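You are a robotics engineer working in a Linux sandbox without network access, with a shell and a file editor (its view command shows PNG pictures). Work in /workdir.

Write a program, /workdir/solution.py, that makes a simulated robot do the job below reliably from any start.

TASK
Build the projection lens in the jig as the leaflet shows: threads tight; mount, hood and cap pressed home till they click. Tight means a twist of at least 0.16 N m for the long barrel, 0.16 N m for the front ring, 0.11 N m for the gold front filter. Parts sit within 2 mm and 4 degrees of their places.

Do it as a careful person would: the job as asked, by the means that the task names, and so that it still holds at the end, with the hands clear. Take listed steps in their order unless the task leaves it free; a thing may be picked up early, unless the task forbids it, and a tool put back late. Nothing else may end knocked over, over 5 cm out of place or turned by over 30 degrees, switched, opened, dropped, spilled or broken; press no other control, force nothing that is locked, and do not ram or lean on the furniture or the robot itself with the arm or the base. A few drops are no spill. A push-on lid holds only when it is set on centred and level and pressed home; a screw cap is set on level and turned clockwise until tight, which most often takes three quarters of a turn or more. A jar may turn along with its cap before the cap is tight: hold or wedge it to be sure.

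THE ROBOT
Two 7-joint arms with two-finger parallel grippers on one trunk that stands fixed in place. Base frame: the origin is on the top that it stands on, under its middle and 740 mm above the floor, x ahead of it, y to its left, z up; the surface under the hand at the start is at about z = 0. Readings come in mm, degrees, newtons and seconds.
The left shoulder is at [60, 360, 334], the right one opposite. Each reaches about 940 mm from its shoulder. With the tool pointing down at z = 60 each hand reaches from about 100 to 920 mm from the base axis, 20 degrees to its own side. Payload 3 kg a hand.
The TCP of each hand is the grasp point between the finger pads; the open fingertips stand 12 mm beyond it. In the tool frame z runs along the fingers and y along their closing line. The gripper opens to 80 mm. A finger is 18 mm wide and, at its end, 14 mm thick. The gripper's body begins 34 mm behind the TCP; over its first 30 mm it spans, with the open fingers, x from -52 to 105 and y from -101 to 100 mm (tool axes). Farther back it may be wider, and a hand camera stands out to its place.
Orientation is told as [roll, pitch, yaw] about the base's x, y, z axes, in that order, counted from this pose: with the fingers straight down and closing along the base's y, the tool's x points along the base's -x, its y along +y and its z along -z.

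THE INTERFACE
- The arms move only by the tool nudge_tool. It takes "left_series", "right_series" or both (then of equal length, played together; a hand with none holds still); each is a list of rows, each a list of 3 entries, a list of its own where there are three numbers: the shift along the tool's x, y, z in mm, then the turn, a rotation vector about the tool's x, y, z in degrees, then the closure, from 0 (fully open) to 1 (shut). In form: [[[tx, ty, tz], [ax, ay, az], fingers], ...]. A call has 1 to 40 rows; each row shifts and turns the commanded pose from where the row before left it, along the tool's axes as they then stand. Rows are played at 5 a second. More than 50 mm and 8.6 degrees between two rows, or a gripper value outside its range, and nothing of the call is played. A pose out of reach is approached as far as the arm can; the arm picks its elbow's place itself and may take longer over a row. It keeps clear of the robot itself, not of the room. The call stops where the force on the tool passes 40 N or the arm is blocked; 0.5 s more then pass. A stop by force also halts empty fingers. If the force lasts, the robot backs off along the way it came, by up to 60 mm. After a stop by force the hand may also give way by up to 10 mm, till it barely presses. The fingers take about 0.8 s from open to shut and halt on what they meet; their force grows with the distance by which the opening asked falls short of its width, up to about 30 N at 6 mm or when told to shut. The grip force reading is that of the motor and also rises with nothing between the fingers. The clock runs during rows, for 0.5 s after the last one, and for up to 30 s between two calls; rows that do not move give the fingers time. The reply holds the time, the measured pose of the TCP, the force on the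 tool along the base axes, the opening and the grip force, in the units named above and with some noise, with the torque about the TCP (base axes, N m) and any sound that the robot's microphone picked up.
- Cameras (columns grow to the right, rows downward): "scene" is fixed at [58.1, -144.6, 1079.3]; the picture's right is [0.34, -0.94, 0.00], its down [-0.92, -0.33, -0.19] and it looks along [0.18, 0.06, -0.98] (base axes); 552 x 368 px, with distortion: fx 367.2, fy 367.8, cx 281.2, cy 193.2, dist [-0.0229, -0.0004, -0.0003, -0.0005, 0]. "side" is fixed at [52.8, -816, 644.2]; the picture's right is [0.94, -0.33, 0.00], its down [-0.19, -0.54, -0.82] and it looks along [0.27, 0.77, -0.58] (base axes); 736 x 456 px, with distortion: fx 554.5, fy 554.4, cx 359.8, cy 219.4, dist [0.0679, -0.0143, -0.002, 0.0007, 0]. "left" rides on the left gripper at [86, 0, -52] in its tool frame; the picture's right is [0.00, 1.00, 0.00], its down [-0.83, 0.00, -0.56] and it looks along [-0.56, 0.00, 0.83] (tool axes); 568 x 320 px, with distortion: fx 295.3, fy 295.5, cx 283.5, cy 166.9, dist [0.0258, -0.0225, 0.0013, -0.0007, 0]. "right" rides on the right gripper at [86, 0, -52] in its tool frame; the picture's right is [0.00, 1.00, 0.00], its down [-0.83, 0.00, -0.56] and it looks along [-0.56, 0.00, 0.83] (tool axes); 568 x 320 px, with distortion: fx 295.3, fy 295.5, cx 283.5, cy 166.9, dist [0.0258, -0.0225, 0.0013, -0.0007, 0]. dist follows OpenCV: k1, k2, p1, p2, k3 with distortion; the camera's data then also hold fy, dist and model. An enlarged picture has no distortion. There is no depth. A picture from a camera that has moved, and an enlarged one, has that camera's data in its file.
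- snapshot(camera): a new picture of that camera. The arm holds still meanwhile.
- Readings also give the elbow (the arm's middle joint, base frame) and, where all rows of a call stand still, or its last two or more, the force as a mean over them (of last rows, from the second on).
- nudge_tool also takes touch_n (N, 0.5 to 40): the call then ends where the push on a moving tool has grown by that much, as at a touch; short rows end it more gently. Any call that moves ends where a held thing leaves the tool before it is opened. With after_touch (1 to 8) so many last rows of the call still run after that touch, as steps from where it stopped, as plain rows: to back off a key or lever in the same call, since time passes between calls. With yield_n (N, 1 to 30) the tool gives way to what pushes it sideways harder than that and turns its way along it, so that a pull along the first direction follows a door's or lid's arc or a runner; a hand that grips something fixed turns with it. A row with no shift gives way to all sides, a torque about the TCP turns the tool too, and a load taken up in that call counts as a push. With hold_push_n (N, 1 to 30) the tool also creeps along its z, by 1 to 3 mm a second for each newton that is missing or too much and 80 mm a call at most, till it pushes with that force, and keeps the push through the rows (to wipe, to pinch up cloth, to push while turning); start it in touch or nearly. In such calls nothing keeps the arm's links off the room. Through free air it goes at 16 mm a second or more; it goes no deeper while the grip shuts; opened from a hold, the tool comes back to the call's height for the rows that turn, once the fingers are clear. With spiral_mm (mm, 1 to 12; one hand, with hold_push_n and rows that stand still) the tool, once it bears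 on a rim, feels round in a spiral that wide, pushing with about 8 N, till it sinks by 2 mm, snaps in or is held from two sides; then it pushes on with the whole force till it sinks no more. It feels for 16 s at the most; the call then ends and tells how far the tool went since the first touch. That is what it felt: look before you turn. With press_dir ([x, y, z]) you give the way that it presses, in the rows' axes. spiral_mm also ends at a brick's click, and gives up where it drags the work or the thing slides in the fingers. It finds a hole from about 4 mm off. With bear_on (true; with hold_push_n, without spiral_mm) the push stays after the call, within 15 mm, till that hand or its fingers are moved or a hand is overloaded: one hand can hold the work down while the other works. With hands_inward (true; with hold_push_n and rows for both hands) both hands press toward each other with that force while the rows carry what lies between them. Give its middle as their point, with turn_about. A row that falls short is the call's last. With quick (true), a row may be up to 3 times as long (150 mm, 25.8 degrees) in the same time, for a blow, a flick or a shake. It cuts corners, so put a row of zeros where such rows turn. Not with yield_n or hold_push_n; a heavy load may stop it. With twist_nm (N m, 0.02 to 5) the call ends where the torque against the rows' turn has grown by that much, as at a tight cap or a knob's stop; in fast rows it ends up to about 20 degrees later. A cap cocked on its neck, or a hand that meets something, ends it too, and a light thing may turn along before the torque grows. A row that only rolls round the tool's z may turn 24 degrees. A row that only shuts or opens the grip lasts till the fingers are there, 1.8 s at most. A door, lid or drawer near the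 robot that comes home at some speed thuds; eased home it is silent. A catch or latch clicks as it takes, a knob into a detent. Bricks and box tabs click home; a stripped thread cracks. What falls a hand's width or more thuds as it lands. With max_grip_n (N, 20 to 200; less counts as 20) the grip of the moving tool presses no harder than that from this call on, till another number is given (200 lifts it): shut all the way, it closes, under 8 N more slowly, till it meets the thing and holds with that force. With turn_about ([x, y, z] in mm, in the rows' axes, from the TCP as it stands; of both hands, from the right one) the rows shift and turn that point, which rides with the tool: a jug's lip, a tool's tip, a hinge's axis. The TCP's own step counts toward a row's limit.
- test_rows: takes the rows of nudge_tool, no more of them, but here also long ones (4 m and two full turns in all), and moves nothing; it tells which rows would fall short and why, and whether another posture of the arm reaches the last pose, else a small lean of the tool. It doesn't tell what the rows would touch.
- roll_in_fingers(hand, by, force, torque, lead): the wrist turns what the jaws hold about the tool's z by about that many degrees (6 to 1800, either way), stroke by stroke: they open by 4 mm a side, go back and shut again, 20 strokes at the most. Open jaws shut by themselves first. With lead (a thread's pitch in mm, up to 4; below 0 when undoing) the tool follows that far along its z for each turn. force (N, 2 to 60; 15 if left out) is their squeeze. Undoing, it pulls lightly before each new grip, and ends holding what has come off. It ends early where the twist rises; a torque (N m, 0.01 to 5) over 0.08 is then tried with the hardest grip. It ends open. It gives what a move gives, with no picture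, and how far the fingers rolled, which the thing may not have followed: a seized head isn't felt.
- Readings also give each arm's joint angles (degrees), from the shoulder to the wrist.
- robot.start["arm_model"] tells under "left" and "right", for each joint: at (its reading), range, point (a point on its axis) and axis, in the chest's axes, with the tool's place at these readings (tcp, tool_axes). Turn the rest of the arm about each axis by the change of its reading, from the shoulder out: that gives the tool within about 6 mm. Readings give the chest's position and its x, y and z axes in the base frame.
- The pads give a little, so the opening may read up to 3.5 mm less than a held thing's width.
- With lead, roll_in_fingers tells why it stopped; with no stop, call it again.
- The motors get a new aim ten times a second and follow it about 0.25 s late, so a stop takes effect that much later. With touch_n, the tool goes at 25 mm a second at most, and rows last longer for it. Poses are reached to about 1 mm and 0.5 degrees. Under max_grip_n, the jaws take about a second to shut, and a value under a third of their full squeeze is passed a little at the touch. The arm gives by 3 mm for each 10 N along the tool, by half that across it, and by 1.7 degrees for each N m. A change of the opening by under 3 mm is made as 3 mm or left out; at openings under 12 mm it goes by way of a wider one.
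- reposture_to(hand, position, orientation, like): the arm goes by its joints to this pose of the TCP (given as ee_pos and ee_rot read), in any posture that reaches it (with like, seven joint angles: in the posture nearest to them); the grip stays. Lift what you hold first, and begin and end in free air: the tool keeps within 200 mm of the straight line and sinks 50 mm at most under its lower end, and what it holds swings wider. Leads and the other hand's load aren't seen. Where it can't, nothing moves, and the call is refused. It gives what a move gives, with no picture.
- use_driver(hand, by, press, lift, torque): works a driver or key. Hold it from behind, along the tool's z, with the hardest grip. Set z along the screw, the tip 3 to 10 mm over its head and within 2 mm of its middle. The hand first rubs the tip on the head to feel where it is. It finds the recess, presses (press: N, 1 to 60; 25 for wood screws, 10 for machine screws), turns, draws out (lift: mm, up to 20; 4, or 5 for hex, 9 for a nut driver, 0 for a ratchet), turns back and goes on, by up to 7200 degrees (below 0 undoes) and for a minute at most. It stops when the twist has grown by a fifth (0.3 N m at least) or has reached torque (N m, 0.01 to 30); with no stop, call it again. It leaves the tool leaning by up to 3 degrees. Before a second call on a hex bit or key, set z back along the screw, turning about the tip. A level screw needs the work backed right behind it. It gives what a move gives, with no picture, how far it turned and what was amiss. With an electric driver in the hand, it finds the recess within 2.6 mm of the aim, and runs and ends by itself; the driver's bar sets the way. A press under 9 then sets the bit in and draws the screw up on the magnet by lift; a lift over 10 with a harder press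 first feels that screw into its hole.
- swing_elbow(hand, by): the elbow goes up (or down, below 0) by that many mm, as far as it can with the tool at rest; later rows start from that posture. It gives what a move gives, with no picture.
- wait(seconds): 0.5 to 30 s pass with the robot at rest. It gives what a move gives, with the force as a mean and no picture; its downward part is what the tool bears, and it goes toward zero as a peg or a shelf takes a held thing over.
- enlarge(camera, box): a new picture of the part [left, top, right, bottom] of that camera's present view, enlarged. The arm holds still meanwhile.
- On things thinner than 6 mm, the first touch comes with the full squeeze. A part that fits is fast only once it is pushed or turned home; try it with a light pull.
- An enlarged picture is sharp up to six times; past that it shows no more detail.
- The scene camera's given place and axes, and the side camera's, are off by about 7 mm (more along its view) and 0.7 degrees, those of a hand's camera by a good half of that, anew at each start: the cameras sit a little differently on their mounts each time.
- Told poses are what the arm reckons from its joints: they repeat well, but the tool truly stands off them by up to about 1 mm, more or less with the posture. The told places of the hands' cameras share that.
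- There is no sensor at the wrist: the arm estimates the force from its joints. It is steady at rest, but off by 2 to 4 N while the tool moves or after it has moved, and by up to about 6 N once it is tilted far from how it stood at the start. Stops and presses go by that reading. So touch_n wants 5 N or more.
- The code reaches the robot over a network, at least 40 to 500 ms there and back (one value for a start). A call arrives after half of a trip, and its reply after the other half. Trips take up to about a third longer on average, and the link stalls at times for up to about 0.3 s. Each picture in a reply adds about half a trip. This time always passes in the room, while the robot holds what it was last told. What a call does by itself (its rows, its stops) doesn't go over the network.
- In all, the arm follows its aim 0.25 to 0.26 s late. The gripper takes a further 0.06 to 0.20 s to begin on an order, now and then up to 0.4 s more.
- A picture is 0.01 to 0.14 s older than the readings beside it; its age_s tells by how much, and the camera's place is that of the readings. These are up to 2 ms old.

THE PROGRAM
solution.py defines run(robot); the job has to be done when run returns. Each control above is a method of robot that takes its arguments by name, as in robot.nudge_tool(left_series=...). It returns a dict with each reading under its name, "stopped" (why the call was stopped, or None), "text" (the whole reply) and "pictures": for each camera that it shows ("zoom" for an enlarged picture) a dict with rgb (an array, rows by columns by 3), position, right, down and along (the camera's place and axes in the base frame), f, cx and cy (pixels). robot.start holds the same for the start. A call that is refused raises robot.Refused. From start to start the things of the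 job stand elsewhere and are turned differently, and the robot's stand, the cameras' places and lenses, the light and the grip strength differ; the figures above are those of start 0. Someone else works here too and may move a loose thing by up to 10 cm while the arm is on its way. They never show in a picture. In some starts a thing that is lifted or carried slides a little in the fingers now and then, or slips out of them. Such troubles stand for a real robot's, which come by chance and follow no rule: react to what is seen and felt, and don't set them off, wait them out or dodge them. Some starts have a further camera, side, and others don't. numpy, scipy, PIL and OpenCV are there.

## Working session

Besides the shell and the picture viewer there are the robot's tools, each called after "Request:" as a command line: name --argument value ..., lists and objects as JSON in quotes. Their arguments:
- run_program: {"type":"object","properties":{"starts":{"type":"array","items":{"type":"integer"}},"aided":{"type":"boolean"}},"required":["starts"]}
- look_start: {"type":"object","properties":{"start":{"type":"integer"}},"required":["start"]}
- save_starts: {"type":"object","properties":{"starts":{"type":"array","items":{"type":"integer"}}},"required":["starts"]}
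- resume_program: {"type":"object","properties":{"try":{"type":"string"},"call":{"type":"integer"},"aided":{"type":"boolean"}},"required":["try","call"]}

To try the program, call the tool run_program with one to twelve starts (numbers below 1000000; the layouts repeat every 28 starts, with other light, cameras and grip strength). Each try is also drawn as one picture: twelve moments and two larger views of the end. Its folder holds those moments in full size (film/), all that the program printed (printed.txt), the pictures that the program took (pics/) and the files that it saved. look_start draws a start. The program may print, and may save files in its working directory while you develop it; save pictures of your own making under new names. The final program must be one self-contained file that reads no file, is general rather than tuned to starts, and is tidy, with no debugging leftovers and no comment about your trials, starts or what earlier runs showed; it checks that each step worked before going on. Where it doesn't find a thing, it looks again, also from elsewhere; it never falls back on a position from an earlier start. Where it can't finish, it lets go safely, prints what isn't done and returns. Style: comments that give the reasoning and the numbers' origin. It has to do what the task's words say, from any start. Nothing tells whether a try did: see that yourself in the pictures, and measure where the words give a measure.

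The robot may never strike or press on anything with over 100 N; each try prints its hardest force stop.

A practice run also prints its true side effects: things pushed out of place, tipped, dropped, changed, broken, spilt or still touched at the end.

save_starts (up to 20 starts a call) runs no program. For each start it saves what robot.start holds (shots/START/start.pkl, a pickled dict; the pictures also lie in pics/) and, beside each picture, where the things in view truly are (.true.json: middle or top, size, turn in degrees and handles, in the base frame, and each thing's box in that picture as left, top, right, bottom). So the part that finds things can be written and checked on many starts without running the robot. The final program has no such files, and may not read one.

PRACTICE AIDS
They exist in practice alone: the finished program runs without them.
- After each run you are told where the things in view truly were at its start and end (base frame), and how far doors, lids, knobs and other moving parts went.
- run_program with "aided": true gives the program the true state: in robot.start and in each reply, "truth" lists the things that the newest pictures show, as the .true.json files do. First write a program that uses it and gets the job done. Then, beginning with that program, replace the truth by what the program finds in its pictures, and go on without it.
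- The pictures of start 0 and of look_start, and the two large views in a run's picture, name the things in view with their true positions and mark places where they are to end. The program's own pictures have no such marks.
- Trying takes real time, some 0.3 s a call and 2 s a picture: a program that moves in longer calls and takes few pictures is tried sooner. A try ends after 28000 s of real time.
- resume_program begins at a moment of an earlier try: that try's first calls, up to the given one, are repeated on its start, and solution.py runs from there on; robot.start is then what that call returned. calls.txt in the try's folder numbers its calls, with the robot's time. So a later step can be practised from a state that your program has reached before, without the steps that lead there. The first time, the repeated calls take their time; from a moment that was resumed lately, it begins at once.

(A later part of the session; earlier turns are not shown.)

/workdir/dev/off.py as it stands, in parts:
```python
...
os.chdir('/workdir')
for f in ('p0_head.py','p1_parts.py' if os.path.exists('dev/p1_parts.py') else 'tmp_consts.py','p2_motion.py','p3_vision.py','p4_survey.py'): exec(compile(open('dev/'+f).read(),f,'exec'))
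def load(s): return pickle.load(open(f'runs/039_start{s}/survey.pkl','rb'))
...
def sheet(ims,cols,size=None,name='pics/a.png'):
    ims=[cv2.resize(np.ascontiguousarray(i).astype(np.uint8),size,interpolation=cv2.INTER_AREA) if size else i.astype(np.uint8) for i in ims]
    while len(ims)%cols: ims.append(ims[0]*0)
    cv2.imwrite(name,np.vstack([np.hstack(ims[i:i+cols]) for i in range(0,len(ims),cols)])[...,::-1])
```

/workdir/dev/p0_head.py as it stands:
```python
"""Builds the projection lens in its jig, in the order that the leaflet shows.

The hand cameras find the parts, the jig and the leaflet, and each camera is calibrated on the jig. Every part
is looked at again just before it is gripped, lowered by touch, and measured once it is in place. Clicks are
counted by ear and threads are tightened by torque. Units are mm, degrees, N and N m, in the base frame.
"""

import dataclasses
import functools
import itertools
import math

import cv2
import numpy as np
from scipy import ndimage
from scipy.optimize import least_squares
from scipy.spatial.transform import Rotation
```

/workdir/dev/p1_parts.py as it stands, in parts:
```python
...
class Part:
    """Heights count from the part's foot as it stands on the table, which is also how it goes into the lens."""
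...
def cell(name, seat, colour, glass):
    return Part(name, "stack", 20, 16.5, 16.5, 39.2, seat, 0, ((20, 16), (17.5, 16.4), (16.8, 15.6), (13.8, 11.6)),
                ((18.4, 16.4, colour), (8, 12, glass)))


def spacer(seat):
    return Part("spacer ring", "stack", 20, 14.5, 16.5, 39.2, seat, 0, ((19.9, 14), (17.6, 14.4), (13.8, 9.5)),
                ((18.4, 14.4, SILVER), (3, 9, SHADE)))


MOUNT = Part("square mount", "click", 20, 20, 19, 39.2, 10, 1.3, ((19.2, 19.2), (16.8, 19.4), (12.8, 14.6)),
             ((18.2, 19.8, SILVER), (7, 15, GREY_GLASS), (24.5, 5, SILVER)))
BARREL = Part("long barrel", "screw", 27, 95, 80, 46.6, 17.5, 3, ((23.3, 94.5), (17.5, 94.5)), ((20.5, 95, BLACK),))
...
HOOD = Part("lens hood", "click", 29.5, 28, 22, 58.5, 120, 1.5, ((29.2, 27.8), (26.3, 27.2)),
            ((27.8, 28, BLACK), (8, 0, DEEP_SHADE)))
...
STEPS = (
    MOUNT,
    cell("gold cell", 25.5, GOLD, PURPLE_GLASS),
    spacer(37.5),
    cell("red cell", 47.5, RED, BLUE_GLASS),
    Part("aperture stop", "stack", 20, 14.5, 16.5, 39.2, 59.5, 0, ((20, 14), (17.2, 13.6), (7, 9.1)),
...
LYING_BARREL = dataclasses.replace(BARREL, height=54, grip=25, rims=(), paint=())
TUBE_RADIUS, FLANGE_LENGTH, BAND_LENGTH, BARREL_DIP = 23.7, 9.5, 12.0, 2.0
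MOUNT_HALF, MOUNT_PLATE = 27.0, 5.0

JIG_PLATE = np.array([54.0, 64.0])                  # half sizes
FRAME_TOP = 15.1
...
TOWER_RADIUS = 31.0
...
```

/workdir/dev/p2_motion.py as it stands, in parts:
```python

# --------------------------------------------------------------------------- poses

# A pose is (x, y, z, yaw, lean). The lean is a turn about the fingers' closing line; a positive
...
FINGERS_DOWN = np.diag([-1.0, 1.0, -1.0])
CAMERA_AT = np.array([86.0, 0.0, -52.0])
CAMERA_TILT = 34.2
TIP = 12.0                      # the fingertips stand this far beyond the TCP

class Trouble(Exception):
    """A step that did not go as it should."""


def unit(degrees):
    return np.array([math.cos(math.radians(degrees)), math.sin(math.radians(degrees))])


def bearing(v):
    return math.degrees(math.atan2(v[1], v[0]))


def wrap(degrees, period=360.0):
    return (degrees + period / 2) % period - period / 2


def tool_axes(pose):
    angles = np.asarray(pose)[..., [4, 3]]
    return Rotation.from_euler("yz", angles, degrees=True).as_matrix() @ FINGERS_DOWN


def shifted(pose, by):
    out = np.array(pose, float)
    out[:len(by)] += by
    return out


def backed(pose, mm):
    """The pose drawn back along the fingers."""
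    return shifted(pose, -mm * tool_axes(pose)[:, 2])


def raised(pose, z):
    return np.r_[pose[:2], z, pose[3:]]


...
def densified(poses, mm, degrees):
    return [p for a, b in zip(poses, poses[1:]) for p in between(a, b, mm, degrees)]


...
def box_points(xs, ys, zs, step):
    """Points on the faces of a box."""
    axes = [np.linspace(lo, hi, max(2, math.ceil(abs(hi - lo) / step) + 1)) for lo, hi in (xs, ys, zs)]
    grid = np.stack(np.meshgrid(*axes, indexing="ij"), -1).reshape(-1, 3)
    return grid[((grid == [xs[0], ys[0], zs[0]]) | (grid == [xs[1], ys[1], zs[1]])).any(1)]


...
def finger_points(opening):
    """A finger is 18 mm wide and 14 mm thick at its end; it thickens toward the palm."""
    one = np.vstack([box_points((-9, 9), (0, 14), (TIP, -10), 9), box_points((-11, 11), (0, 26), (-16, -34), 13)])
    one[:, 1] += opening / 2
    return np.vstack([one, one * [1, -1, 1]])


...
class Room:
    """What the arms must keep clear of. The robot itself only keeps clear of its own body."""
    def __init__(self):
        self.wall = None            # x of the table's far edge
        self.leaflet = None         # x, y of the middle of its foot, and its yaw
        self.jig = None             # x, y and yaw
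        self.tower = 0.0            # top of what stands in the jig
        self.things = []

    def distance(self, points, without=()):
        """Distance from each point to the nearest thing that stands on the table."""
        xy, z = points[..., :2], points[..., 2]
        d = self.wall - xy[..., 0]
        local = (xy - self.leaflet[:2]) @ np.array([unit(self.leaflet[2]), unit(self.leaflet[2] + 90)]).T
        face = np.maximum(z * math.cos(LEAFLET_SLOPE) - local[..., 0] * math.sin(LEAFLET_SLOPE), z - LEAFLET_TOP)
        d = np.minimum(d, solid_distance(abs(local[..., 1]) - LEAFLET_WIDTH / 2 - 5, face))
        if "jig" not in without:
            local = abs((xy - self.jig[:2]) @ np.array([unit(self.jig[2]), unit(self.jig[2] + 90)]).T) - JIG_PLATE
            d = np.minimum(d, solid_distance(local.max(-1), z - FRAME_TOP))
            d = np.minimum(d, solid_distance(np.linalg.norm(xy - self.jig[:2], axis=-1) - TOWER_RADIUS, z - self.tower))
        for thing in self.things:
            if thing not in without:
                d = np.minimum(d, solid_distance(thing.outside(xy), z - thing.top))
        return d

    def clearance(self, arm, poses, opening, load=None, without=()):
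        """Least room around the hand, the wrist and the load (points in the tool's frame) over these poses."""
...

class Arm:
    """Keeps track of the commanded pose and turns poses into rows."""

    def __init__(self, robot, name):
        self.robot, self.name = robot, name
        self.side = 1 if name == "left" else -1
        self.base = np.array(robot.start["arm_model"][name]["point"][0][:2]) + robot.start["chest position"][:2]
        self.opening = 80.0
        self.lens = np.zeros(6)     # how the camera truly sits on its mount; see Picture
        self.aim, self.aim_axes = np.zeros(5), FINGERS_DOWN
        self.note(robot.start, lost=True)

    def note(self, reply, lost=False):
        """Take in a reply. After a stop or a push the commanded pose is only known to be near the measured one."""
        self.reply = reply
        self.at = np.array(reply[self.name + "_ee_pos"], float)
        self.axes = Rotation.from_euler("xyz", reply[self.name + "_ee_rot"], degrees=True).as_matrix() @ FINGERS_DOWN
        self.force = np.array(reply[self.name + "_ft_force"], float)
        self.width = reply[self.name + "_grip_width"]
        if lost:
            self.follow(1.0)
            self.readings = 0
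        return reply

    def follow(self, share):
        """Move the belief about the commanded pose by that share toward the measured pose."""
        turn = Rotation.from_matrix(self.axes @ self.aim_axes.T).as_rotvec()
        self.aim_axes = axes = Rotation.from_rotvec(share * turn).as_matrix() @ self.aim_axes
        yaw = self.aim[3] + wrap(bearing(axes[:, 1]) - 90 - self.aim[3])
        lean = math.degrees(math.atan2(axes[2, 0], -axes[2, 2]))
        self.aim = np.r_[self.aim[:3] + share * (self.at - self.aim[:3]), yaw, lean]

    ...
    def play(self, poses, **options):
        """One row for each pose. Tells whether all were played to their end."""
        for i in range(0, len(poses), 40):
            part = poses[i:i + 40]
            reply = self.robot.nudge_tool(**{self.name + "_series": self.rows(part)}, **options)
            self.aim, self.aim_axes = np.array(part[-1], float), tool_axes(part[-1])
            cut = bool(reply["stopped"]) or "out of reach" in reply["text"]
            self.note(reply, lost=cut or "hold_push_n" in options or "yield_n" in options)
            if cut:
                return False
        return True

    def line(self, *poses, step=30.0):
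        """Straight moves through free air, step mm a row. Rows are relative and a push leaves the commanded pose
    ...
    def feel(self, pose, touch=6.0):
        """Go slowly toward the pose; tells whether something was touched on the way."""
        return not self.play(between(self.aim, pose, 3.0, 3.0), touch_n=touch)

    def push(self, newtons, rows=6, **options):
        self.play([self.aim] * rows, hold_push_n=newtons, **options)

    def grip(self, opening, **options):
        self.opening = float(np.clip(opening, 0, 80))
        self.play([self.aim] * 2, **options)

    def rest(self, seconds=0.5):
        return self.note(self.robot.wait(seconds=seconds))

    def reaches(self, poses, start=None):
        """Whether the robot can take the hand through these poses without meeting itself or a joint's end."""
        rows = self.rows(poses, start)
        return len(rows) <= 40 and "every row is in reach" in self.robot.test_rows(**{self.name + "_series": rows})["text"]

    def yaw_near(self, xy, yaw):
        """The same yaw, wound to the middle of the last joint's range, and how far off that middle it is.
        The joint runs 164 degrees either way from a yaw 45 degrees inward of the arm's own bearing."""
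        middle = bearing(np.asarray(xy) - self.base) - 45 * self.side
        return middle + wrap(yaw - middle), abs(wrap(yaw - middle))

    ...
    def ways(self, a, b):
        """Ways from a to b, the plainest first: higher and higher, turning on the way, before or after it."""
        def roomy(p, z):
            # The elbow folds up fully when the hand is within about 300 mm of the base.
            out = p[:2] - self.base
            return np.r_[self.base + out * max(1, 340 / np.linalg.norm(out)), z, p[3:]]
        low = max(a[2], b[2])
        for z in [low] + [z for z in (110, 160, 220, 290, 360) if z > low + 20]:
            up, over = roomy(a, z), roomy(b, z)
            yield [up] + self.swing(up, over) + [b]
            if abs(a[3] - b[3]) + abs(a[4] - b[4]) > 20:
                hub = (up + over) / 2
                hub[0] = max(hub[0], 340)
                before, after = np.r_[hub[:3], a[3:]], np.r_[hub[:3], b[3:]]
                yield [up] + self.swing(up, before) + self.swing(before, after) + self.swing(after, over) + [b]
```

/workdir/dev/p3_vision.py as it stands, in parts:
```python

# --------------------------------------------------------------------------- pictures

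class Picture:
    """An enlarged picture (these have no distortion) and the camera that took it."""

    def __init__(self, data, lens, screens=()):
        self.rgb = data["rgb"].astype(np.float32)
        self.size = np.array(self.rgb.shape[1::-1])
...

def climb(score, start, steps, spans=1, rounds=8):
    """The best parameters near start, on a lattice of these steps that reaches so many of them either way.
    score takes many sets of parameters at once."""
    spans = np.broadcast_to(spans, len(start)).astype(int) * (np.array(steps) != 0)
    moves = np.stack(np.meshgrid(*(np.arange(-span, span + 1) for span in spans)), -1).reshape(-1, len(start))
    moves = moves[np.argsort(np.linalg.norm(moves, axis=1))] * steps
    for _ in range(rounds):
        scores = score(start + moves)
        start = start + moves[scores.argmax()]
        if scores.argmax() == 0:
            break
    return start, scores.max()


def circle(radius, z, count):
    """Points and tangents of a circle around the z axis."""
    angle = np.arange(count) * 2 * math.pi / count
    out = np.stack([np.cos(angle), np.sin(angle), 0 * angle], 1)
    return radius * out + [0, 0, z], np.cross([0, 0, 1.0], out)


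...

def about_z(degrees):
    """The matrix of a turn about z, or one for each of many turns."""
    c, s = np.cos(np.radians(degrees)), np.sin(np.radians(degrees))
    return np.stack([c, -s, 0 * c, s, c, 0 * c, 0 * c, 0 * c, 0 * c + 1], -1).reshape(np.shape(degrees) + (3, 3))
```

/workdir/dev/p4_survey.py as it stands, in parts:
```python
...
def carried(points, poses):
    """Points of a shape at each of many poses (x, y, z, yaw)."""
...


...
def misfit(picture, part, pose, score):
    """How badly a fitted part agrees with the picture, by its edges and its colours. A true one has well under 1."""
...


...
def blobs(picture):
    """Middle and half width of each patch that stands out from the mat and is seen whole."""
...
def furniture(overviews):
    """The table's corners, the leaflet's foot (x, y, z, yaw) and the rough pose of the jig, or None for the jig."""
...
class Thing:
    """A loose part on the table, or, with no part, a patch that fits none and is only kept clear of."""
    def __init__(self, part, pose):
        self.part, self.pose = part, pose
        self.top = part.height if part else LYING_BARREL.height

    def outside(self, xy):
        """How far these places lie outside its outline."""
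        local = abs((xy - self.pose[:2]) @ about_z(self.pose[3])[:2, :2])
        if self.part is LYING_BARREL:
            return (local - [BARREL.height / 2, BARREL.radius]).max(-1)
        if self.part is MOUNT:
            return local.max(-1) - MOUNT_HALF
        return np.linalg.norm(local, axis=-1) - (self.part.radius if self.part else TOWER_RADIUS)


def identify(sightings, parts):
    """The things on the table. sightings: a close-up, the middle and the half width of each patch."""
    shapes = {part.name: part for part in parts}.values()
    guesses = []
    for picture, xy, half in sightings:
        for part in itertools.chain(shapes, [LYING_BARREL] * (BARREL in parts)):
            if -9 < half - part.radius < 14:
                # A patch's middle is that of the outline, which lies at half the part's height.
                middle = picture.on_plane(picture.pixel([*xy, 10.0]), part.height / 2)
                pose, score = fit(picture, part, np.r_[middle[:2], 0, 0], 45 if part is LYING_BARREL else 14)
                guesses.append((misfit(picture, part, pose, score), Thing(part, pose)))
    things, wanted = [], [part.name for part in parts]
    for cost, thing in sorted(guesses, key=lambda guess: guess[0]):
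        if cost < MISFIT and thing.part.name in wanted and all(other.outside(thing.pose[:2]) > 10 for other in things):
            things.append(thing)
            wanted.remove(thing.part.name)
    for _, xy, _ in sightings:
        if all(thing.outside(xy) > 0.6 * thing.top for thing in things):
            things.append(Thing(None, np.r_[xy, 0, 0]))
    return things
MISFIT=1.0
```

```bash
cd /workdir; python3 - <<'E'
s=open('dev/p1_parts.py').read()
s=s.replace('Part(name, "stack", 20, 16.5, 16.5,','Part(name, "stack", 20, 16.5, 17.5,').replace('"stack", 20, 14.5, 16.5,','"stack", 20, 14.5, 17.5,')
open('dev/p1_parts.py','w').write(s)

s=open('dev/p2_motion.py').read()
s=s.replace('''class Trouble(Exception):
    """A step that did not go as it should."""


''','')
s=s.replace('''# --------------------------------------------------------------------------- poses
''','''
class Trouble(Exception):
    """The job cannot go on."""


class Mishap(Trouble):
    """A part is not where or how it should be; a new look at the table and a new try may mend that."""


# --------------------------------------------------------------------------- poses
''')
s=s.replace('''        self.wall = None            # x of the table's far edge
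        self.leaflet = None         # x, y of the middle of its foot, and its yaw
        self.jig = None             # x, y and yaw
''','''        self.table = None           # two corners; a wall rises behind its far edge
        self.leaflet = None         # x, y, z and yaw of the middle of its foot
        self.jig = None             # x, y, z and yaw
''')
s=s.replace("d = self.wall - xy[..., 0]","d = self.table[1, 0] - xy[..., 0]")
s=s.replace("@ np.array([unit(self.leaflet[2]), unit(self.leaflet[2] + 90)]).T","@ about_z(self.leaflet[3])[:2, :2]")
s=s.replace("@ np.array([unit(self.jig[2]), unit(self.jig[2] + 90)]).T)","@ about_z(self.jig[3])[:2, :2])")
s=s.replace('''class Arm:
''','''class Listener:
    """Passes calls on to the robot and keeps count of the catches that hold, by the sounds in its replies."""

    def __init__(self, robot):
        self.robot, self.start, self.clicks = robot, robot.start, 0

    def __getattr__(self, name):
        def call(**arguments):
            reply = getattr(self.robot, name)(**arguments)
            heard = str(reply.get("heard"))
            self.clicks += heard.count("snap") - heard.count("pop")
            return reply
        return call


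class Arm:
''')
s=s.replace('''        self.aim, self.aim_axes = np.zeros(5), FINGERS_DOWN
''','''        self.jig = None             # the jig's pose as this arm reckons it; the two differ by about 1 mm
        self.aim, self.aim_axes = np.zeros(5), FINGERS_DOWN
''')
s=s.replace('''        if lost:
            self.follow(1.0)
''','''        if lost:
            # The last joint tells how far the yaw is wound.
            self.aim[3] = bearing(self.at[:2] - self.base) + self.side * reply[self.name + "_joint angles"][6]
            self.follow(1.0)
''')
s=s.replace('''            self.note(reply, lost=cut or "hold_push_n" in options or "yield_n" in options)''','''            self.note(reply, lost=cut)''')
s=s.replace('''    def push(self, newtons, rows=6, **options):
        self.play([self.aim] * rows, hold_push_n=newtons, **options)

    def grip(self, opening, **options):
        self.opening = float(np.clip(opening, 0, 80))
        self.play([self.aim] * 2, **options)

    def rest(self, seconds=0.5):
        return self.note(self.robot.wait(seconds=seconds))
''','''    def grip(self, opening):
        self.opening = float(np.clip(opening, 0, 80))
        self.play([self.aim] * 2)

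    def roll(self, degrees, force, torque):
        """Turn what lies between the fingers clockwise down a thread. Tells how far, and whether it met that torque."""
        reply = self.note(self.robot.roll_in_fingers(hand=self.name, by=degrees, force=force, torque=torque, lead=PITCH), lost=True)
        self.opening = self.width
        return reply.get("fingers rolled", 0), "twist" in (reply["stopped"] or "")
''')
s=s.replace("low = max(a[2], b[2])","low = max(a[2], b[2], 85.0)         # above every loose part, even one that has been moved")
s=s.replace('''def tool_axes(pose):''','''def about_z(degrees):
    """The matrix of a turn about z, or one for each of many turns."""
    c, s = np.cos(np.radians(degrees)), np.sin(np.radians(degrees))
    return np.stack([c, -s, 0 * c, s, c, 0 * c, 0 * c, 0 * c, 0 * c + 1], -1).reshape(np.shape(degrees) + (3, 3))


def tool_axes(pose):''')
open('dev/p2_motion.py','w').write(s)

s=open('dev/p3_vision.py').read()
s=s[:s.index('def about_z')].rstrip()+'\n'
s=s.replace('''def climb(''','''def photo(arm, around=None, half=None, screens=()):
    """A picture from the hand's camera: its whole view, or enlarged to show half mm round a point.
    screens: the points of solids that may stand in the way, besides the fingers."""
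    middle, reach = CAMERA_SIZE / 2, CAMERA_SIZE / 2
    if around is not None:
        seen = Rotation.from_euler("y", CAMERA_TILT, degrees=True).apply((around - arm.at) @ arm.axes - CAMERA_AT)
        reach = reach * np.clip(half * CAMERA_F / seen[2] / reach[1], 1 / 6, 1)        # no more detail past six times
        middle = np.clip(CAMERA_CENTRE + CAMERA_F * np.array([seen[1], -seen[0]]) / seen[2], reach, CAMERA_SIZE - reach)
    reply = arm.robot.enlarge(camera=arm.name, box=[int(edge) for edge in (*(middle - reach), *(middle + reach))])
    fingers = (arm.at + finger_points(arm.width) @ arm.axes.T).reshape(2, -1, 3)
    return Picture(reply["pictures"]["zoom"], arm.lens, [*fingers, *screens])


def climb(''')
s=s.replace('''# --------------------------------------------------------------------------- pictures

''','''# --------------------------------------------------------------------------- pictures

# The hand camera by its data sheet. This only serves for aiming; each picture brings its own figures.
CAMERA_SIZE, CAMERA_CENTRE, CAMERA_F = np.array([568.0, 320.0]), np.array([283.5, 166.9]), 295.3


''')
open('dev/p3_vision.py','w').write(s)

s=open('dev/p4_survey.py').read()
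s=s.replace("MISFIT=1.0\n","")
s=s.replace("cost < MISFIT","cost < 1")
s=s.replace('''        self.top = part.height if part else LYING_BARREL.height

''','''        self.top = part.height if part else LYING_BARREL.height

    def hull(self):
        """Points all round it."""
        if self.part is LYING_BARREL:
            points = box_points(np.array([-0.5, 0.5]) * BARREL.height, (-BARREL.radius, BARREL.radius), (0, self.top), 18)
        else:
            points = np.vstack([circle(self.part.radius, z, 16)[0] for z in np.linspace(0, self.top, 2 + int(self.top // 20))])
            if self.part is MOUNT:
                points = np.vstack([points, box_points((-MOUNT_HALF, MOUNT_HALF), (-MOUNT_HALF, MOUNT_HALF), (0, MOUNT_PLATE), 18)])
        return carried(points, self.pose[None])[0]

''')
open('dev/p4_survey.py','w').write(s)
s=open('dev/p1_parts.py').read()
s=s.replace("MOUNT_HALF, MOUNT_PLATE = 27.0, 5.0\n","MOUNT_HALF, MOUNT_PLATE = 27.0, 5.0\nPITCH = 1.0                     # of all three threads\n")
open('dev/p1_parts.py','w').write(s)
E
cat > dev/p5_job.py <<'E'


# --------------------------------------------------------------------------- the job

PARK = (500.0, 480.0, 350.0)                    # left hand; the right one mirrors y
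# x, y and lean of the left hand's views from z = 330. Mirrored, they cover the table as far as the hands reach.
VIEWS = ((540, 330, 20), (420, 400, 36), (300, 140, 40), (470, 40, 25))
MORE_VIEWS = ((600, 250, 15), (540, 500, 22), (300, 520, 42), (300, 60, 45))
# Distance, yaw inward from the arm's bearing, and lean of the views that calibrate a camera on the jig.
JIG_VIEWS = ((200, 0, 0), (170, -70, 0), (170, 0, 25), (170, 70, 0), (230, 70, 20), (200, 105, 10), (170, 140, 0))
GAP = 16.0                                      # the open jaws are so much wider than the part
TOUCH = 5.0                                     # the least force that stands out from the reading's own error
TIGHT = 0.24                                    # half as much again as asked; at about 0.3 the mount's catch lets go
STAND_UP_LEAN = 45.0                            # half of the quarter turn, so that the palm clears the table at both ends


class Hold:
    """A part in a hand."""

    def __init__(self, arm, thing):
        self.arm, self.part = arm, thing.part
        self.yaw, self.lean = thing.pose[3] - arm.aim[3], round(arm.aim[4])
        self.foot = (thing.pose[:3] - arm.at) @ arm.axes * [1, 0, 1]        # closing has centred it between the fingers
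        self.points = (thing.hull() - thing.pose[:3]) @ arm.axes + self.foot

    def pose(self, foot, yaw):
        """The hand's pose that puts the part's foot there."""
        pose = np.r_[foot, yaw, self.lean]
        return shifted(pose, -tool_axes(pose) @ self.foot)

    def stand_up(self):
        """From now on, poses hold the barrel upright on its flange."""
        flange = [-BARREL.height / 2, 0, LYING_BARREL.grip + BARREL.height / 2 * math.sin(math.radians(BARREL_DIP))]
        self.foot = self.foot + flange @ tool_axes([0, 0, 0, 0, self.lean])
        self.part, self.lean = BARREL, self.lean - 90 - BARREL_DIP


def grasps(thing, arm):
    """Grasps on a thing, each with the cost of the extra handling that it brings. Close to an arm's base a hand
    has to lean; the part is then moved to a free place and taken anew from straight above."""
    part, found = thing.part, []
    if part is LYING_BARREL:
        for turn, lean in itertools.product((0, 180), (0, 25, STAND_UP_LEAN, 52, -20)):
            yaw = thing.pose[3] + turn
            # A leaning palm has to hang over the barrel's end.
            place = thing.pose[:2] + 30 * np.sign(lean) * unit(yaw)
            found.append((0 if (turn, lean) == (0, STAND_UP_LEAN) else 60 + abs(lean), np.r_[place, thing.pose[2] + part.grip, yaw, lean]))
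    else:
        for yaw, lean in itertools.product(range(0, 360, 15), (0, 25, 35, 45, 52, -12, -24)):
            corner = TIP * math.cos(math.radians(lean)) + 9 * abs(math.sin(math.radians(lean)))    # the fingers' lowest edge
            found.append((60 * (lean != 0) + abs(lean), np.r_[thing.pose[:2], thing.pose[2] + part.grip + corner - TIP, yaw, lean]))
    for cost, pose in found:
        pose[3], wound = arm.yaw_near(pose[:2], pose[3])
        wrist = np.linalg.norm(backed(pose, 207)[:2] - arm.base)
        if 255 < wrist < 810:
            yield cost + 0.06 * wound + 0.2 * max(0, 290 - wrist, wrist - 700), pose


def look_back(part):
    """How far the hand stands back from a grasp for the camera to see the whole part."""
    return 75.0 if part is LYING_BARREL else part.height - part.grip + 40


class Job:
    def __init__(self, robot):
        self.robot = Listener(robot)
        self.arms = [Arm(self.robot, name) for name in ("left", "right")]
        self.room = Room()
        self.working = None         # the arm that is not parked
        self.hold = None
        self.placed = []            # the parts in the jig
        self.done = 0               # how many of them are fastened and checked
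        self.drift = np.zeros(2)    # how far the top of the lens stands off the jig's middle
        self.tries = 0

    # ----------------------------------------------------------------------- moving

    def route(self, arm, goal, then=(), without=()):
        """A clear way to the goal, from which the arm also reaches the poses that follow; or None."""
        def room(poses):
            return self.room.clearance(arm, poses, arm.width, self.hold and self.hold.points, without)
        need = min(10.0, room([arm.aim, goal]) - 1)
        for way in arm.ways(arm.aim, goal):
            if room(densified([arm.aim, *way], 15, 10)) > need and arm.reaches([*way, *then]):
                return way
        return None

    def move(self, arm, *poses, step=40.0):
        arrived = arm.line(*poses, step=step)
        self.check_hold()
        if not arrived:
            raise Mishap(f"the {arm.name} arm was stopped: {arm.reply['stopped'] or 'out of reach'}")

    def travel(self, arm, goal, without=()):
        way = self.route(arm, goal, without=without)
        if way is None:
            raise Mishap(f"there is no clear way for the {arm.name} arm")
        self.move(arm, *way)

    def park(self, arm):
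        goal = np.array([PARK[0], PARK[1] * arm.side, PARK[2], 0, 0])
        way = self.room.jig is not None and self.route(arm, goal)
        self.move(arm, *(way or [raised(arm.aim, max(arm.aim[2], 340)), goal]))

    def use(self, arm):
        """One arm works at a time; the other waits high at its own side."""
        if self.working not in (None, arm):
            self.park(self.working)
        self.working = arm

    # ----------------------------------------------------------------------- looking

    def overviews(self, views):
        """Takes each hand through these views, and yields the arm and its picture at each."""
        tower = [] if self.room.jig is None else [np.vstack([circle(TOWER_RADIUS, z, 16)[0] + self.room.jig[:3]
                                                            for z in (0, self.room.tower)])]
        for arm in sorted(self.arms, key=lambda arm: arm is not self.working):
            self.use(arm)
            self.park(arm)
            for x, y, lean in views:
                self.move(arm, np.array([x, y * arm.side, 330.0, 0, lean]))
                yield arm, photo(arm, screens=tower)

    def set_up(self):
        """Find the table, the leaflet and the jig, and calibrate both cameras on the jig."""
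        for arm in self.arms:
            self.park(arm)
        pictures = []
        for views in (VIEWS, MORE_VIEWS):
            pictures += [picture for _, picture in self.overviews(views)]
            self.room.table, self.room.leaflet, self.room.jig = furniture(pictures)
            if self.room.jig is not None:
                break
        else:
            raise Trouble("the jig is not to be seen")
        for arm in reversed(self.arms):
            self.use(arm)
            self.calibrate(arm)
        self.room.jig = np.mean([arm.jig for arm in self.arms], 0)

    def calibrate(self, arm):
        middle, pictures = self.room.jig[:3] + [0, 0, FRAME_TOP], []
        slant = math.radians(CAMERA_TILT - 6)       # aims a little above the fingers
        for extra in (0, 30):
            for distance, turn, lean in JIG_VIEWS:
                pose = np.r_[middle, bearing(middle[:2] - arm.base) - arm.side * (turn + extra), lean]
                pose = shifted(pose, -tool_axes(pose) @ (CAMERA_AT + distance * np.array([-math.sin(slant), 0, math.cos(slant)])))
                way = self.room.clearance(arm, pose, arm.width) > 10 and self.route(arm, pose)
                if way:
                    self.move(arm, *way)
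                    pictures.append(photo(arm, middle, 60))
            lens, jig, error = calibrate(pictures, self.room.jig)
            if error < 0.3:
                arm.lens, arm.jig = lens, jig
                return
        raise Trouble(f"the {arm.name} camera's views of the jig do not agree")

    def survey(self):
        """Find the parts that are still loose."""
        wanted, sightings = STEPS[len(self.placed):], []
        self.room.things = []
        for views in (VIEWS, MORE_VIEWS):
            for arm, picture in self.overviews(views):
                for xy, half in blobs(picture):
                    # The robot's own mast stands at the origin.
                    if half < 42 and np.linalg.norm(xy) > 60 and self.room.distance(np.r_[xy, 0]) > 0:
                        sightings.append((photo(arm, np.r_[xy, 15], 58), xy, half))
            things = identify(sightings, wanted)
            if sum(thing.part is not None for thing in things) == len(wanted):
                break
        self.room.things = things

    def inspect(self, arm, part, foot):
        """Look at a part on top of the lens. Tells how far it stands off the jig's middle if its foot is at that
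        height. The camera looks at about 50 degrees, so a part that stands too high seems as far off."""
        place = np.r_[arm.jig[:2] + self.drift, arm.jig[2] + foot]
        self.move(arm, np.r_[arm.aim[:2], place[2] + part.height + 40, arm.aim[3], 0])
        picture = photo(arm, place + [0, 0, part.height], 1.5 * part.radius)
        pose, score = fit(picture, part, np.r_[place, arm.jig[3]], 8, 6)
        return pose[:2] - arm.jig[:2], score

    # ----------------------------------------------------------------------- taking and setting down

    def check_hold(self):
        if self.hold and abs(self.hold.arm.width - self.hold.part.width) > 2.5:
            name, self.hold = self.hold.part.name, None
            raise Mishap(f"the {name} is no longer in the hand")

    def room_for(self, arm, thing, grasp):
        poses = [backed(grasp, mm) for mm in np.linspace(0, look_back(thing.part), 4)]
        return self.room.clearance(arm, poses, min(80, thing.part.width + GAP), without=[thing])

    def approach(self, thing):
        """Choose the best grasp that an arm can get to, and go to where the camera sees the thing from there."""
        options = []
        for arm in self.arms:
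            for cost, grasp in grasps(thing, arm):
                room = self.room_for(arm, thing, grasp)
                if room > 2:
                    # Each new try comes from another side, in case a glint or a neighbour spoilt the last.
                    other_side = 6 * math.cos(math.radians(grasp[3] + 100 * self.tries)) * (self.tries > 0)
                    options.append((cost + 3 * max(0, 14 - room) + 3 * (arm is not self.working) + other_side, arm, grasp))
        for _, arm, grasp in sorted(options, key=lambda option: option[0])[:60]:
            self.use(arm)
            arm.opening = min(80, thing.part.width + GAP)
            way = self.route(arm, backed(grasp, look_back(thing.part)), [grasp])
            if way:
                self.move(arm, *way)
                return arm, grasp
        raise Trouble(f"neither hand can get at the {thing.part.name}")

    def take(self, thing):
        """Look at the thing again from close by, then grip it and lift it."""
        arm, grasp = self.approach(thing)
        part, before = thing.part, np.r_[thing.pose[:2], arm.jig[2], thing.pose[3]]
        picture = photo(arm, before[:3] + [0, 0, part.grip], 60 if part is LYING_BARREL else 1.7 * part.radius)
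        pose, score = fit(picture, part, before, 10, 8)
        if score < 0.4:
            raise Mishap(f"the {part.name} is not where it was seen")
        turn = pose[3] - before[3] if part is LYING_BARREL else 0
        grasp = np.r_[pose[:3] + about_z(turn) @ (grasp[:3] - thing.pose[:3]), grasp[3] + turn, grasp[4]]
        thing.pose = pose
        self.move(arm, backed(grasp, look_back(part) - 12))
        if arm.feel(grasp):
            self.move(arm, backed(arm.aim, 40))
            raise Mishap(f"the hand met something on its way to the {part.name}")
        arm.grip(0)
        if abs(arm.width - part.width) > 1.5:
            width = arm.width
            self.let_go(arm, part)
            raise Mishap(f"the jaws closed to {width} mm, which is not the {part.name}")
        self.room.things.remove(thing)
        self.hold = Hold(arm, thing)
        self.move(arm, shifted(arm.aim, [0, 0, 30]), step=15)

    def let_go(self, arm, part):
        self.hold = None
        arm.grip(part.width + GAP)
        self.move(arm, backed(arm.aim, look_back(part)), step=20)

    def set_down(self):
        """Put the held part on the nearest free place from which it can be taken without further moves."""
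        hold, arm = self.hold, self.hold.arm
        low, high = self.room.table + [[100, 100], [-100, -100]]
        places = np.stack(np.meshgrid(np.arange(low[0], high[0], 25), np.arange(low[1], high[1], 25)), -1).reshape(-1, 2)
        reach = np.linalg.norm(places - arm.base, axis=1)
        places = places[(330 < reach) & (reach < 620) & (self.room.distance(np.c_[places, 0 * reach]) > 60)]
        for xy in sorted(places, key=lambda xy: np.linalg.norm(xy - arm.at[:2])):
            for turn in (0, 45, -45, 90, -90, 135):
                pose = hold.pose(np.r_[xy, arm.jig[2]], bearing(xy - arm.base) - arm.side * turn)
                thing, above = Thing(hold.part, np.r_[xy, arm.jig[2], pose[3] + hold.yaw]), shifted(pose, [0, 0, 25])
                if (self.room.clearance(arm, [backed(pose, look_back(hold.part)), above, pose], 80, hold.points) > 12
                        and any(cost < 12 and self.room_for(arm, thing, grasp) > 12 for cost, grasp in grasps(thing, arm))):
                    way = self.route(arm, above, [pose])
                    if way:
                        self.move(arm, *way)
                        arm.feel(shifted(pose, [0, 0, -3]), TOUCH)
                        self.check_hold()
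                        self.let_go(arm, hold.part)
                        self.room.things.append(thing)
                        return
        raise Trouble(f"there is no free place for the {hold.part.name}")

    def fetch(self, part):
        """Ends with the part upright in a hand that points straight down."""
        for _ in range(5):
            found = [thing for thing in self.room.things if thing.part and thing.part.name == part.name]
            if not found:
                raise Mishap(f"the {part.name} is not to be seen")
            self.take(min(found, key=lambda thing: np.linalg.norm(thing.pose[:2] - self.working.at[:2])))
            hold = self.hold
            if hold.part is not LYING_BARREL and hold.lean == 0:
                return
            if hold.part is LYING_BARREL and hold.lean == STAND_UP_LEAN and abs(wrap(hold.yaw)) < 10:
                hold.stand_up()
            self.set_down()
        raise Mishap(f"the {part.name} could not be taken from above")

    # ----------------------------------------------------------------------- putting on

    def lower(self):
        """Lower the held part into its place. It is twisted to and fro on the way: sliding friction then leaves
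        it free to find its way in. The last stroke is clockwise, so that it never works against a thread."""
        hold, arm, part = self.hold, self.hold.arm, self.hold.part
        rest = arm.jig[2] + part.seat + part.travel
        # The palm must stay above the barrel, so the narrow rings are let go on it and slide the rest of the way.
        lowest = max(rest - 3, self.room.tower - 28 - part.grip)
        yaw, swing = arm.yaw_near(arm.jig[:2], 0)[0], 96.0
        yaw = bearing(arm.jig[:2] - arm.base) - 45 * arm.side - swing / 2
        if part is MOUNT:
            yaw, swing = yaw + wrap(arm.jig[3] - hold.yaw - yaw, 90) - 1.5, 3.0

        def descent(shift, start):
            heights = np.arange(lowest, start + 1, 1.0)
            stroke = 12 if swing > 10 else 1
            return [hold.pose(np.r_[arm.jig[:2] + self.drift + shift, z], yaw + swing * abs(wrap(i, 2 * stroke)) / stroke)
                    for i, z in enumerate(heights)][::-1]

        start = max(self.room.tower, FRAME_TOP) + 4
        self.travel(arm, shifted(descent(0, start)[0], [0, 0, 14]))
        for shift in ((0, 0), (1.4, 0), (-1.4, 0), (0, 1.4), (0, -1.4)):
            poses = descent(shift, start)
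            self.move(arm, poses[0], step=8)
            touched = not arm.play(poses[1:], touch_n=TOUCH)
            self.check_hold()
            foot = (arm.at + arm.axes @ hold.foot)[2]
            if not touched or foot < rest + 1.8:
                return
            start = foot + 3
            self.move(arm, shifted(arm.aim, [0, 0, 3]))
        self.move(arm, raised(arm.aim, self.room.tower + part.grip + 20))
        raise Mishap(f"the {part.name} catches {foot - rest:.1f} mm above its place")

    def put_on(self, part):
        self.fetch(part)
        arm = self.hold.arm
        self.lower()
        self.hold = None
        arm.grip(part.width + GAP)
        self.placed.append(part)
        top = BARREL if part.joint == "slide" else part
        foot = top.seat + (part.travel if top is part else 0)
        self.room.tower = foot + top.height
        off, score = self.inspect(arm, top, foot)
        if score < 0.4 or np.linalg.norm(off) > 2.5:
            raise Trouble(f"the {part.name} is not seated")
        self.drift = off

    # ----------------------------------------------------------------------- fastening

    def over_lens(self, arm, z):
        return np.r_[arm.jig[:2] + self.drift, arm.jig[2] + z, arm.aim[3], 0]

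    def screw(self, arm, part):
        """Run the part down its thread with a light grip, then tighten it until it no longer follows."""
        self.move(arm, self.over_lens(arm, part.seat + part.travel + part.grip), step=15)
        for _ in range(3):
            if arm.roll(360 * (part.travel / PITCH + 1), 6, 0.15)[1]:
                break
        firm = 0
        for _ in range(6):
            arm.grip(part.width + GAP)
            self.move(arm, self.over_lens(arm, part.seat + part.grip))
            turned, met = arm.roll(120, 15, TIGHT)
            firm = firm + 1 if met and turned < 30 else 0
            if firm == 2:
                break
        arm.grip(part.width + GAP)
        if firm < 2:
            raise Trouble(f"the {part.name} does not come tight")

    def press(self, arm, start, limit):
        """Press straight down from that pose, step by step, until a catch clicks or the force is at the limit."""
        clicks, idle = self.robot.clicks, arm.force[2]
        # Under load the arm yields outward too, by about an eighth of what it yields upward.
        way = np.r_[-0.12 * unit(bearing(start[:2] - arm.base)), -1]
        for depth in np.arange(1.3, 20, 1.3):
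            if not arm.play([shifted(start, depth * way)]) or self.robot.clicks > clicks or arm.force[2] - idle > limit:
                break
        self.move(arm, shifted(start, [0, 0, min(0.0, arm.at[2] - start[2])]), step=4)

    def click(self, arm, part):
        """Press on the part's rim with both fingertips."""
        wanted = sum(other.joint == "click" for other in self.placed)
        top = part.seat + part.travel + part.height + TIP
        for _ in range(3):
            if self.robot.clicks >= wanted:
                return
            self.move(arm, self.over_lens(arm, top + 8))
            arm.grip(2 * part.radius - 17)
            self.move(arm, self.over_lens(arm, top + 1), step=5)
            self.press(arm, arm.aim, 33)
            self.move(arm, self.over_lens(arm, top + 8))
            arm.grip(part.width + GAP)
        if self.robot.clicks < wanted:
            raise Trouble(f"the {part.name} does not click")

    def relatch(self, arm):
        """A twist or a sideways load can spring the mount's catch. It only takes again once the mount has been
        lifted by 3 mm, and its pocket is 5 mm deep."""
        wanted = sum(part.joint == "click" for part in self.placed)
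        handle = [part for part in self.placed if part.joint == "screw" or part is HOOD][-1]
        grip = handle.seat + max(handle.grip, handle.height * (handle is BARREL))
        for _ in range(6):
            if self.robot.clicks >= wanted:
                return
            self.move(arm, self.over_lens(arm, grip), step=15)
            arm.grip(0)
            start, z = arm.aim, arm.at[2]
            for lift in range(2, 8):
                arm.play([shifted(start, [0, 0, lift])])
                if arm.at[2] - z > 3:
                    break
            self.press(arm, shifted(start, [0, 0, 2]), 25)
            arm.grip(handle.width + GAP)
        if self.robot.clicks < wanted:
            raise Trouble("the mount does not click back into the jig")

    def fasten(self, part):
        arm = self.working
        if part.joint == "screw":
            self.screw(arm, part)
        elif part.joint == "click":
            self.click(arm, part)
        if BARREL in self.placed:
            self.relatch(arm)
        if part.travel:
            self.room.tower = part.seat + part.height
            off, score = self.inspect(arm, part, part.seat)
            if score < 0.4 or np.linalg.norm(off) > 1.8:
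                raise Trouble(f"the {part.name} is not home")
            self.drift = off

    # ----------------------------------------------------------------------- the whole

    def build(self):
        self.set_up()
        self.survey()
        for part in STEPS:
            for self.tries in range(6):
                try:
                    self.put_on(part)
                    break
                except Mishap as mishap:
                    print(f"{mishap}; looking again")
                    if self.hold:
                        self.set_down()
                    self.survey()
            else:
                raise Trouble(f"the {part.name} could not be put on")
            self.fasten(part)
            self.done += 1

    def withdraw(self):
        if self.hold:
            self.set_down()
        if self.working:
            self.park(self.working)


def run(robot):
    job = Job(robot)
    for stage in (job.build, job.withdraw):
        try:
            stage()
        except (Trouble, robot.Refused) as trouble:
            print(f"Stopped: {trouble}.")
    left = [part.name for part in STEPS[job.done:]]
    print("Not done: " + ", ".join(left) + "." if left else "The lens is built.")
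E
cat > dev/tail.py <<'E'


# ---- development only
import pickle, time, traceback
LOG = open('log.txt', 'w')
SHOTS = []
def fmt(x):
    if isinstance(x, np.ndarray): return str(np.round(x, 1).tolist())
    if isinstance(x, (float, np.floating)): return '%.2f' % x
    if isinstance(x, Part): return x.name + ('_' if x is LYING_BARREL else '')
    if isinstance(x, Arm): return x.name[0].upper()
    if isinstance(x, Thing): return '<%s %s>' % (fmt(x.part), fmt(x.pose))
    if isinstance(x, (tuple, list)): return '(' + ', '.join(fmt(y) for y in x) + ')'
    if isinstance(x, (Picture, Job)): return ''
    return str(x)
def log(*a): print(*[fmt(x) for x in a], file=LOG, flush=True)
STATE = dict(stage='', truth=None, n=0, t=0)
class Spy:
    def __init__(self, robot): self.r, self.start, self.Refused = robot, robot.start, robot.Refused
    def __getattr__(self, name):
        def call(**k):
            r = getattr(self.r, name)(**k); STATE['n'] += 1; STATE['t'] = r.get('time_s', STATE['t'])
            if name == 'enlarge':
                STATE['truth'] = r.get('truth'); STATE['data'] = r['pictures']['zoom']
                if r.get('heard'): log('      HEARD in enlarge', r['heard'])
            elif name == 'test_rows':
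                if 'every row is in reach' not in r['text']: log('      test:', r['text'][:110].replace('\n', ' '))
            else:
                h = k.get('hand') or ('left' if 'left_series' in k else 'right'); rows = k.get(h + '_series', [])
                opts = {a: b for a, b in k.items() if 'series' not in a and a != 'hand'}
                log('     #%d t%.0f' % (STATE['n'], STATE['t']), h[0], name[:4], len(rows), opts or '', np.array(r[h + '_ee_pos']), np.array(r[h + '_ee_rot']), 'F', np.array(r[h + '_ft_force']),
                    'T', r[h + '_torque'], 'w', r[h + '_grip_width'], r.get('fingers rolled', ''), 'HEARD ' + str(r['heard']) if r.get('heard') else '', (r['stopped'] or '')[:60], 'SHORT' if 'out of reach' in r['text'] else '')
            return r
        return call
def spy(owner, name, show=True):
    inner = getattr(owner, name)
    def outer(*a, **k):
        log('>', name, *a[1:]); old, STATE['stage'] = STATE['stage'], name
        try: out = inner(*a, **k)
        except Trouble as e: log('!!', name, e); raise
        finally: STATE['stage'] = old
        if out is not None: log('  <', name, out)
        if name == 'survey': log('  things', a[0].room.things)
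        if name == 'calibrate': log('  cal', np.round(a[1].lens, 2).tolist(), a[1].jig)
        if name == 'take': log('  hold', a[0].hold.foot, a[0].hold.yaw, a[0].hold.lean); inhand(a[0], 'lifted')
        if name == 'fasten': log('  clicks', a[0].robot.clicks)
        return out
    setattr(owner, name, outer)
for _n in ('set_up', 'calibrate', 'survey', 'inspect', 'approach', 'take', 'set_down', 'lower', 'put_on', 'screw', 'press', 'click', 'relatch', 'fasten', 'withdraw'): spy(Job, _n)
_photo = photo
def photo(arm, around=None, half=None, screens=(), tag=None):
    p = _photo(arm, around, half, screens); tag = tag or STATE['stage']
    if tag not in ('set_up', 'calibrate') and (tag != 'survey' or JOB[0].placed):
        SHOTS.append(dict(tag=tag, n=STATE['n'], arm=arm.name, data=STATE['data'], lens=arm.lens, jig=arm.jig, at=arm.at, axes=arm.axes, width=arm.width, truth=STATE['truth'], around=around,
                          placed=len(JOB[0].placed), foot=JOB[0].hold.foot if JOB[0].hold else None))
    if STATE['truth'] and around is not None and tag not in ('survey', 'calibrate'):
        t = min(STATE['truth'], key=lambda t: np.linalg.norm(np.array(t['centre']) - around))
        log('     truth', t['name'], t['centre'], t['foot_top_z'], 'yaw', t.get('yaw'), 'tilt', t.get('tilt'), 'rel', (np.array(t['centre']) - arm.at) @ arm.axes)
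    return p
_fit = fit
def fit(picture, part, near, reach, turn=180.0):
    pose, score = _fit(picture, part, near, reach, turn)
    if STATE['stage'] != 'survey': log('     fit', part, pose, score, 'misfit', misfit(picture, part, pose, score))
    return pose, score
def inhand(job, tag):
    if INHAND and job.hold: photo(job.hold.arm, job.hold.arm.at + job.hold.arm.axes @ [10, 0, 8], 40, tag=tag)
_travel = Job.travel
def travel(self, arm, goal, without=()):
    _travel(self, arm, goal, without); inhand(self, 'hover')
Job.travel = travel
JOB = []
_init = Job.__init__
def init(self, robot): _init(self, robot); JOB.append(self)
Job.__init__ = init
_run = run
def run(robot):
    try: _run(Spy(robot))
    except Exception: log(traceback.format_exc()); print(traceback.format_exc()[-700:])
    finally: pickle.dump(SHOTS, open('shots.pkl', 'wb')); print('calls', STATE['n'], 'time', STATE['t'])
INHAND = True
E
cat > dev/build.sh <<'E'
#!/bin/sh
# build.sh [extra files] -> solution.py
cd /workdir/dev; cat p0_head.py p1_parts.py p2_motion.py p3_vision.py p4_survey.py p5_job.py "$@" > ../solution.py; python3 -m py_compile ../solution.py; wc -l ../solution.py
E
chmod +x dev/build.sh; dev/build.sh tail.py; python3 -c "import solution"
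```

```text
1283 ../solution.py
```

Request:
run_program --starts '[110]' --aided true

```text
start 110: the program ran to its end; ended at 247 s after 316 calls; force stops 0; side effects: pl spacer2 is still touched; picture: runs/040_start110/film.png
truly, at the start (base frame, mm): gold lens cell middle [100.0, -7.0, 8.0], turned -11.0 degrees; spacer ring middle [217.0, 245.0, 7.0], turned -36.0 degrees; red lens cell middle [310.0, 254.0, 8.0], turned -121.0 degrees; aperture stop middle [450.0, -6.0, 7.0], turned 102.0 degrees; green lens cell middle [443.0, 69.0, 8.0], turned -25.0 degrees; spacer ring middle [337.0, 111.0, 7.0], turned -104.0 degrees; blue lens cell middle [239.0, 125.0, 8.0], turned -131.0 degrees; aperture ring middle [211.0, 32.0, 8.0], turned 78.0 degrees; orange trim ring middle [233.0, -231.0, 6.0], turned 132.0 degrees; ribbed focus ring middle [521.0, -236.0, 22.0], turned -39.0 degrees; square lens mount middle [124.0, 128.0, 10.0], turned -35.0 degrees; long barrel middle [474.0, -419.0, 25.0], turned -5.0 degrees; front ring middle [138.0, -88.0, 10.0], turned -126.0 degrees; gold front filter middle [288.0, -148.0, 7.0], turned 96.0 degrees; lens hood middle [405.0, -210.0, 14.0], turned -25.0 degrees; white lens cap middle [312.0, -380.0, 8.0], turned -173.0 degrees
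truly, at the end (base frame, mm): gold lens cell middle [340.0, -20.0, 34.0], turned -81.0 degrees; spacer ring middle [217.0, 245.0, 7.0], turned -36.0 degrees; red lens cell middle [310.0, 254.0, 8.0], turned -121.0 degrees; aperture stop middle [450.0, -6.0, 7.0], turned 102.0 degrees; green lens cell middle [443.0, 69.0, 8.0], turned -25.0 degrees; spacer ring middle [337.0, 112.0, 37.0], turned -104.0 degrees; blue lens cell middle [239.0, 125.0, 8.0], turned -131.0 degrees; aperture ring middle [211.0, 32.0, 8.0], turned 78.0 degrees; orange trim ring middle [233.0, -231.0, 6.0], turned 132.0 degrees; ribbed focus ring middle [521.0, -236.0, 22.0], turned -39.0 degrees; square lens mount middle [340.0, -20.0, 20.0], turned -90.0 degrees; long barrel middle [474.0, -419.0, 25.0], turned -5.0 degrees; front ring middle [138.0, -88.0, 10.0], turned -126.0 degrees; gold front filter middle [288.0, -148.0, 7.0], turned 96.0 degrees; lens hood middle [405.0, -210.0, 14.0], turned -25.0 degrees; white lens cap middle [312.0, -380.0, 8.0], turned -173.0 degrees
the right arm was stopped: out of reach; looking again
n.py", line 1280, in run
    try: _run(Spy(robot))
         ~~~~^^^^^^^^^^^^
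  File "solution.py", line 1199, in run
    stage()
    ~~~~~^^
  File "solution.py", line 1176, in build
    self.put_on(part)
    ~~~~~~~~~~~^^^^^^
  File "solution.py", line 1242, in outer
    try: out = inner(*a, **k)
               ~~~~~^^^^^^^^^
  File "solution.py", line 1071, in put_on
    self.lower()
    ~~~~~~~~~~^^
  File "solution.py", line 1242, in outer
    try: out = inner(*a, **k)
               ~~~~~^^^^^^^^^
  File "solution.py", line 1054, in lower
    self.travel(arm, shifted(descent(0, start)[0], [0, 0, 14]))
                             ~~~~~~~~~~~~~~~~~^^^
IndexError: list index out of range

calls 316 time 246.4
```

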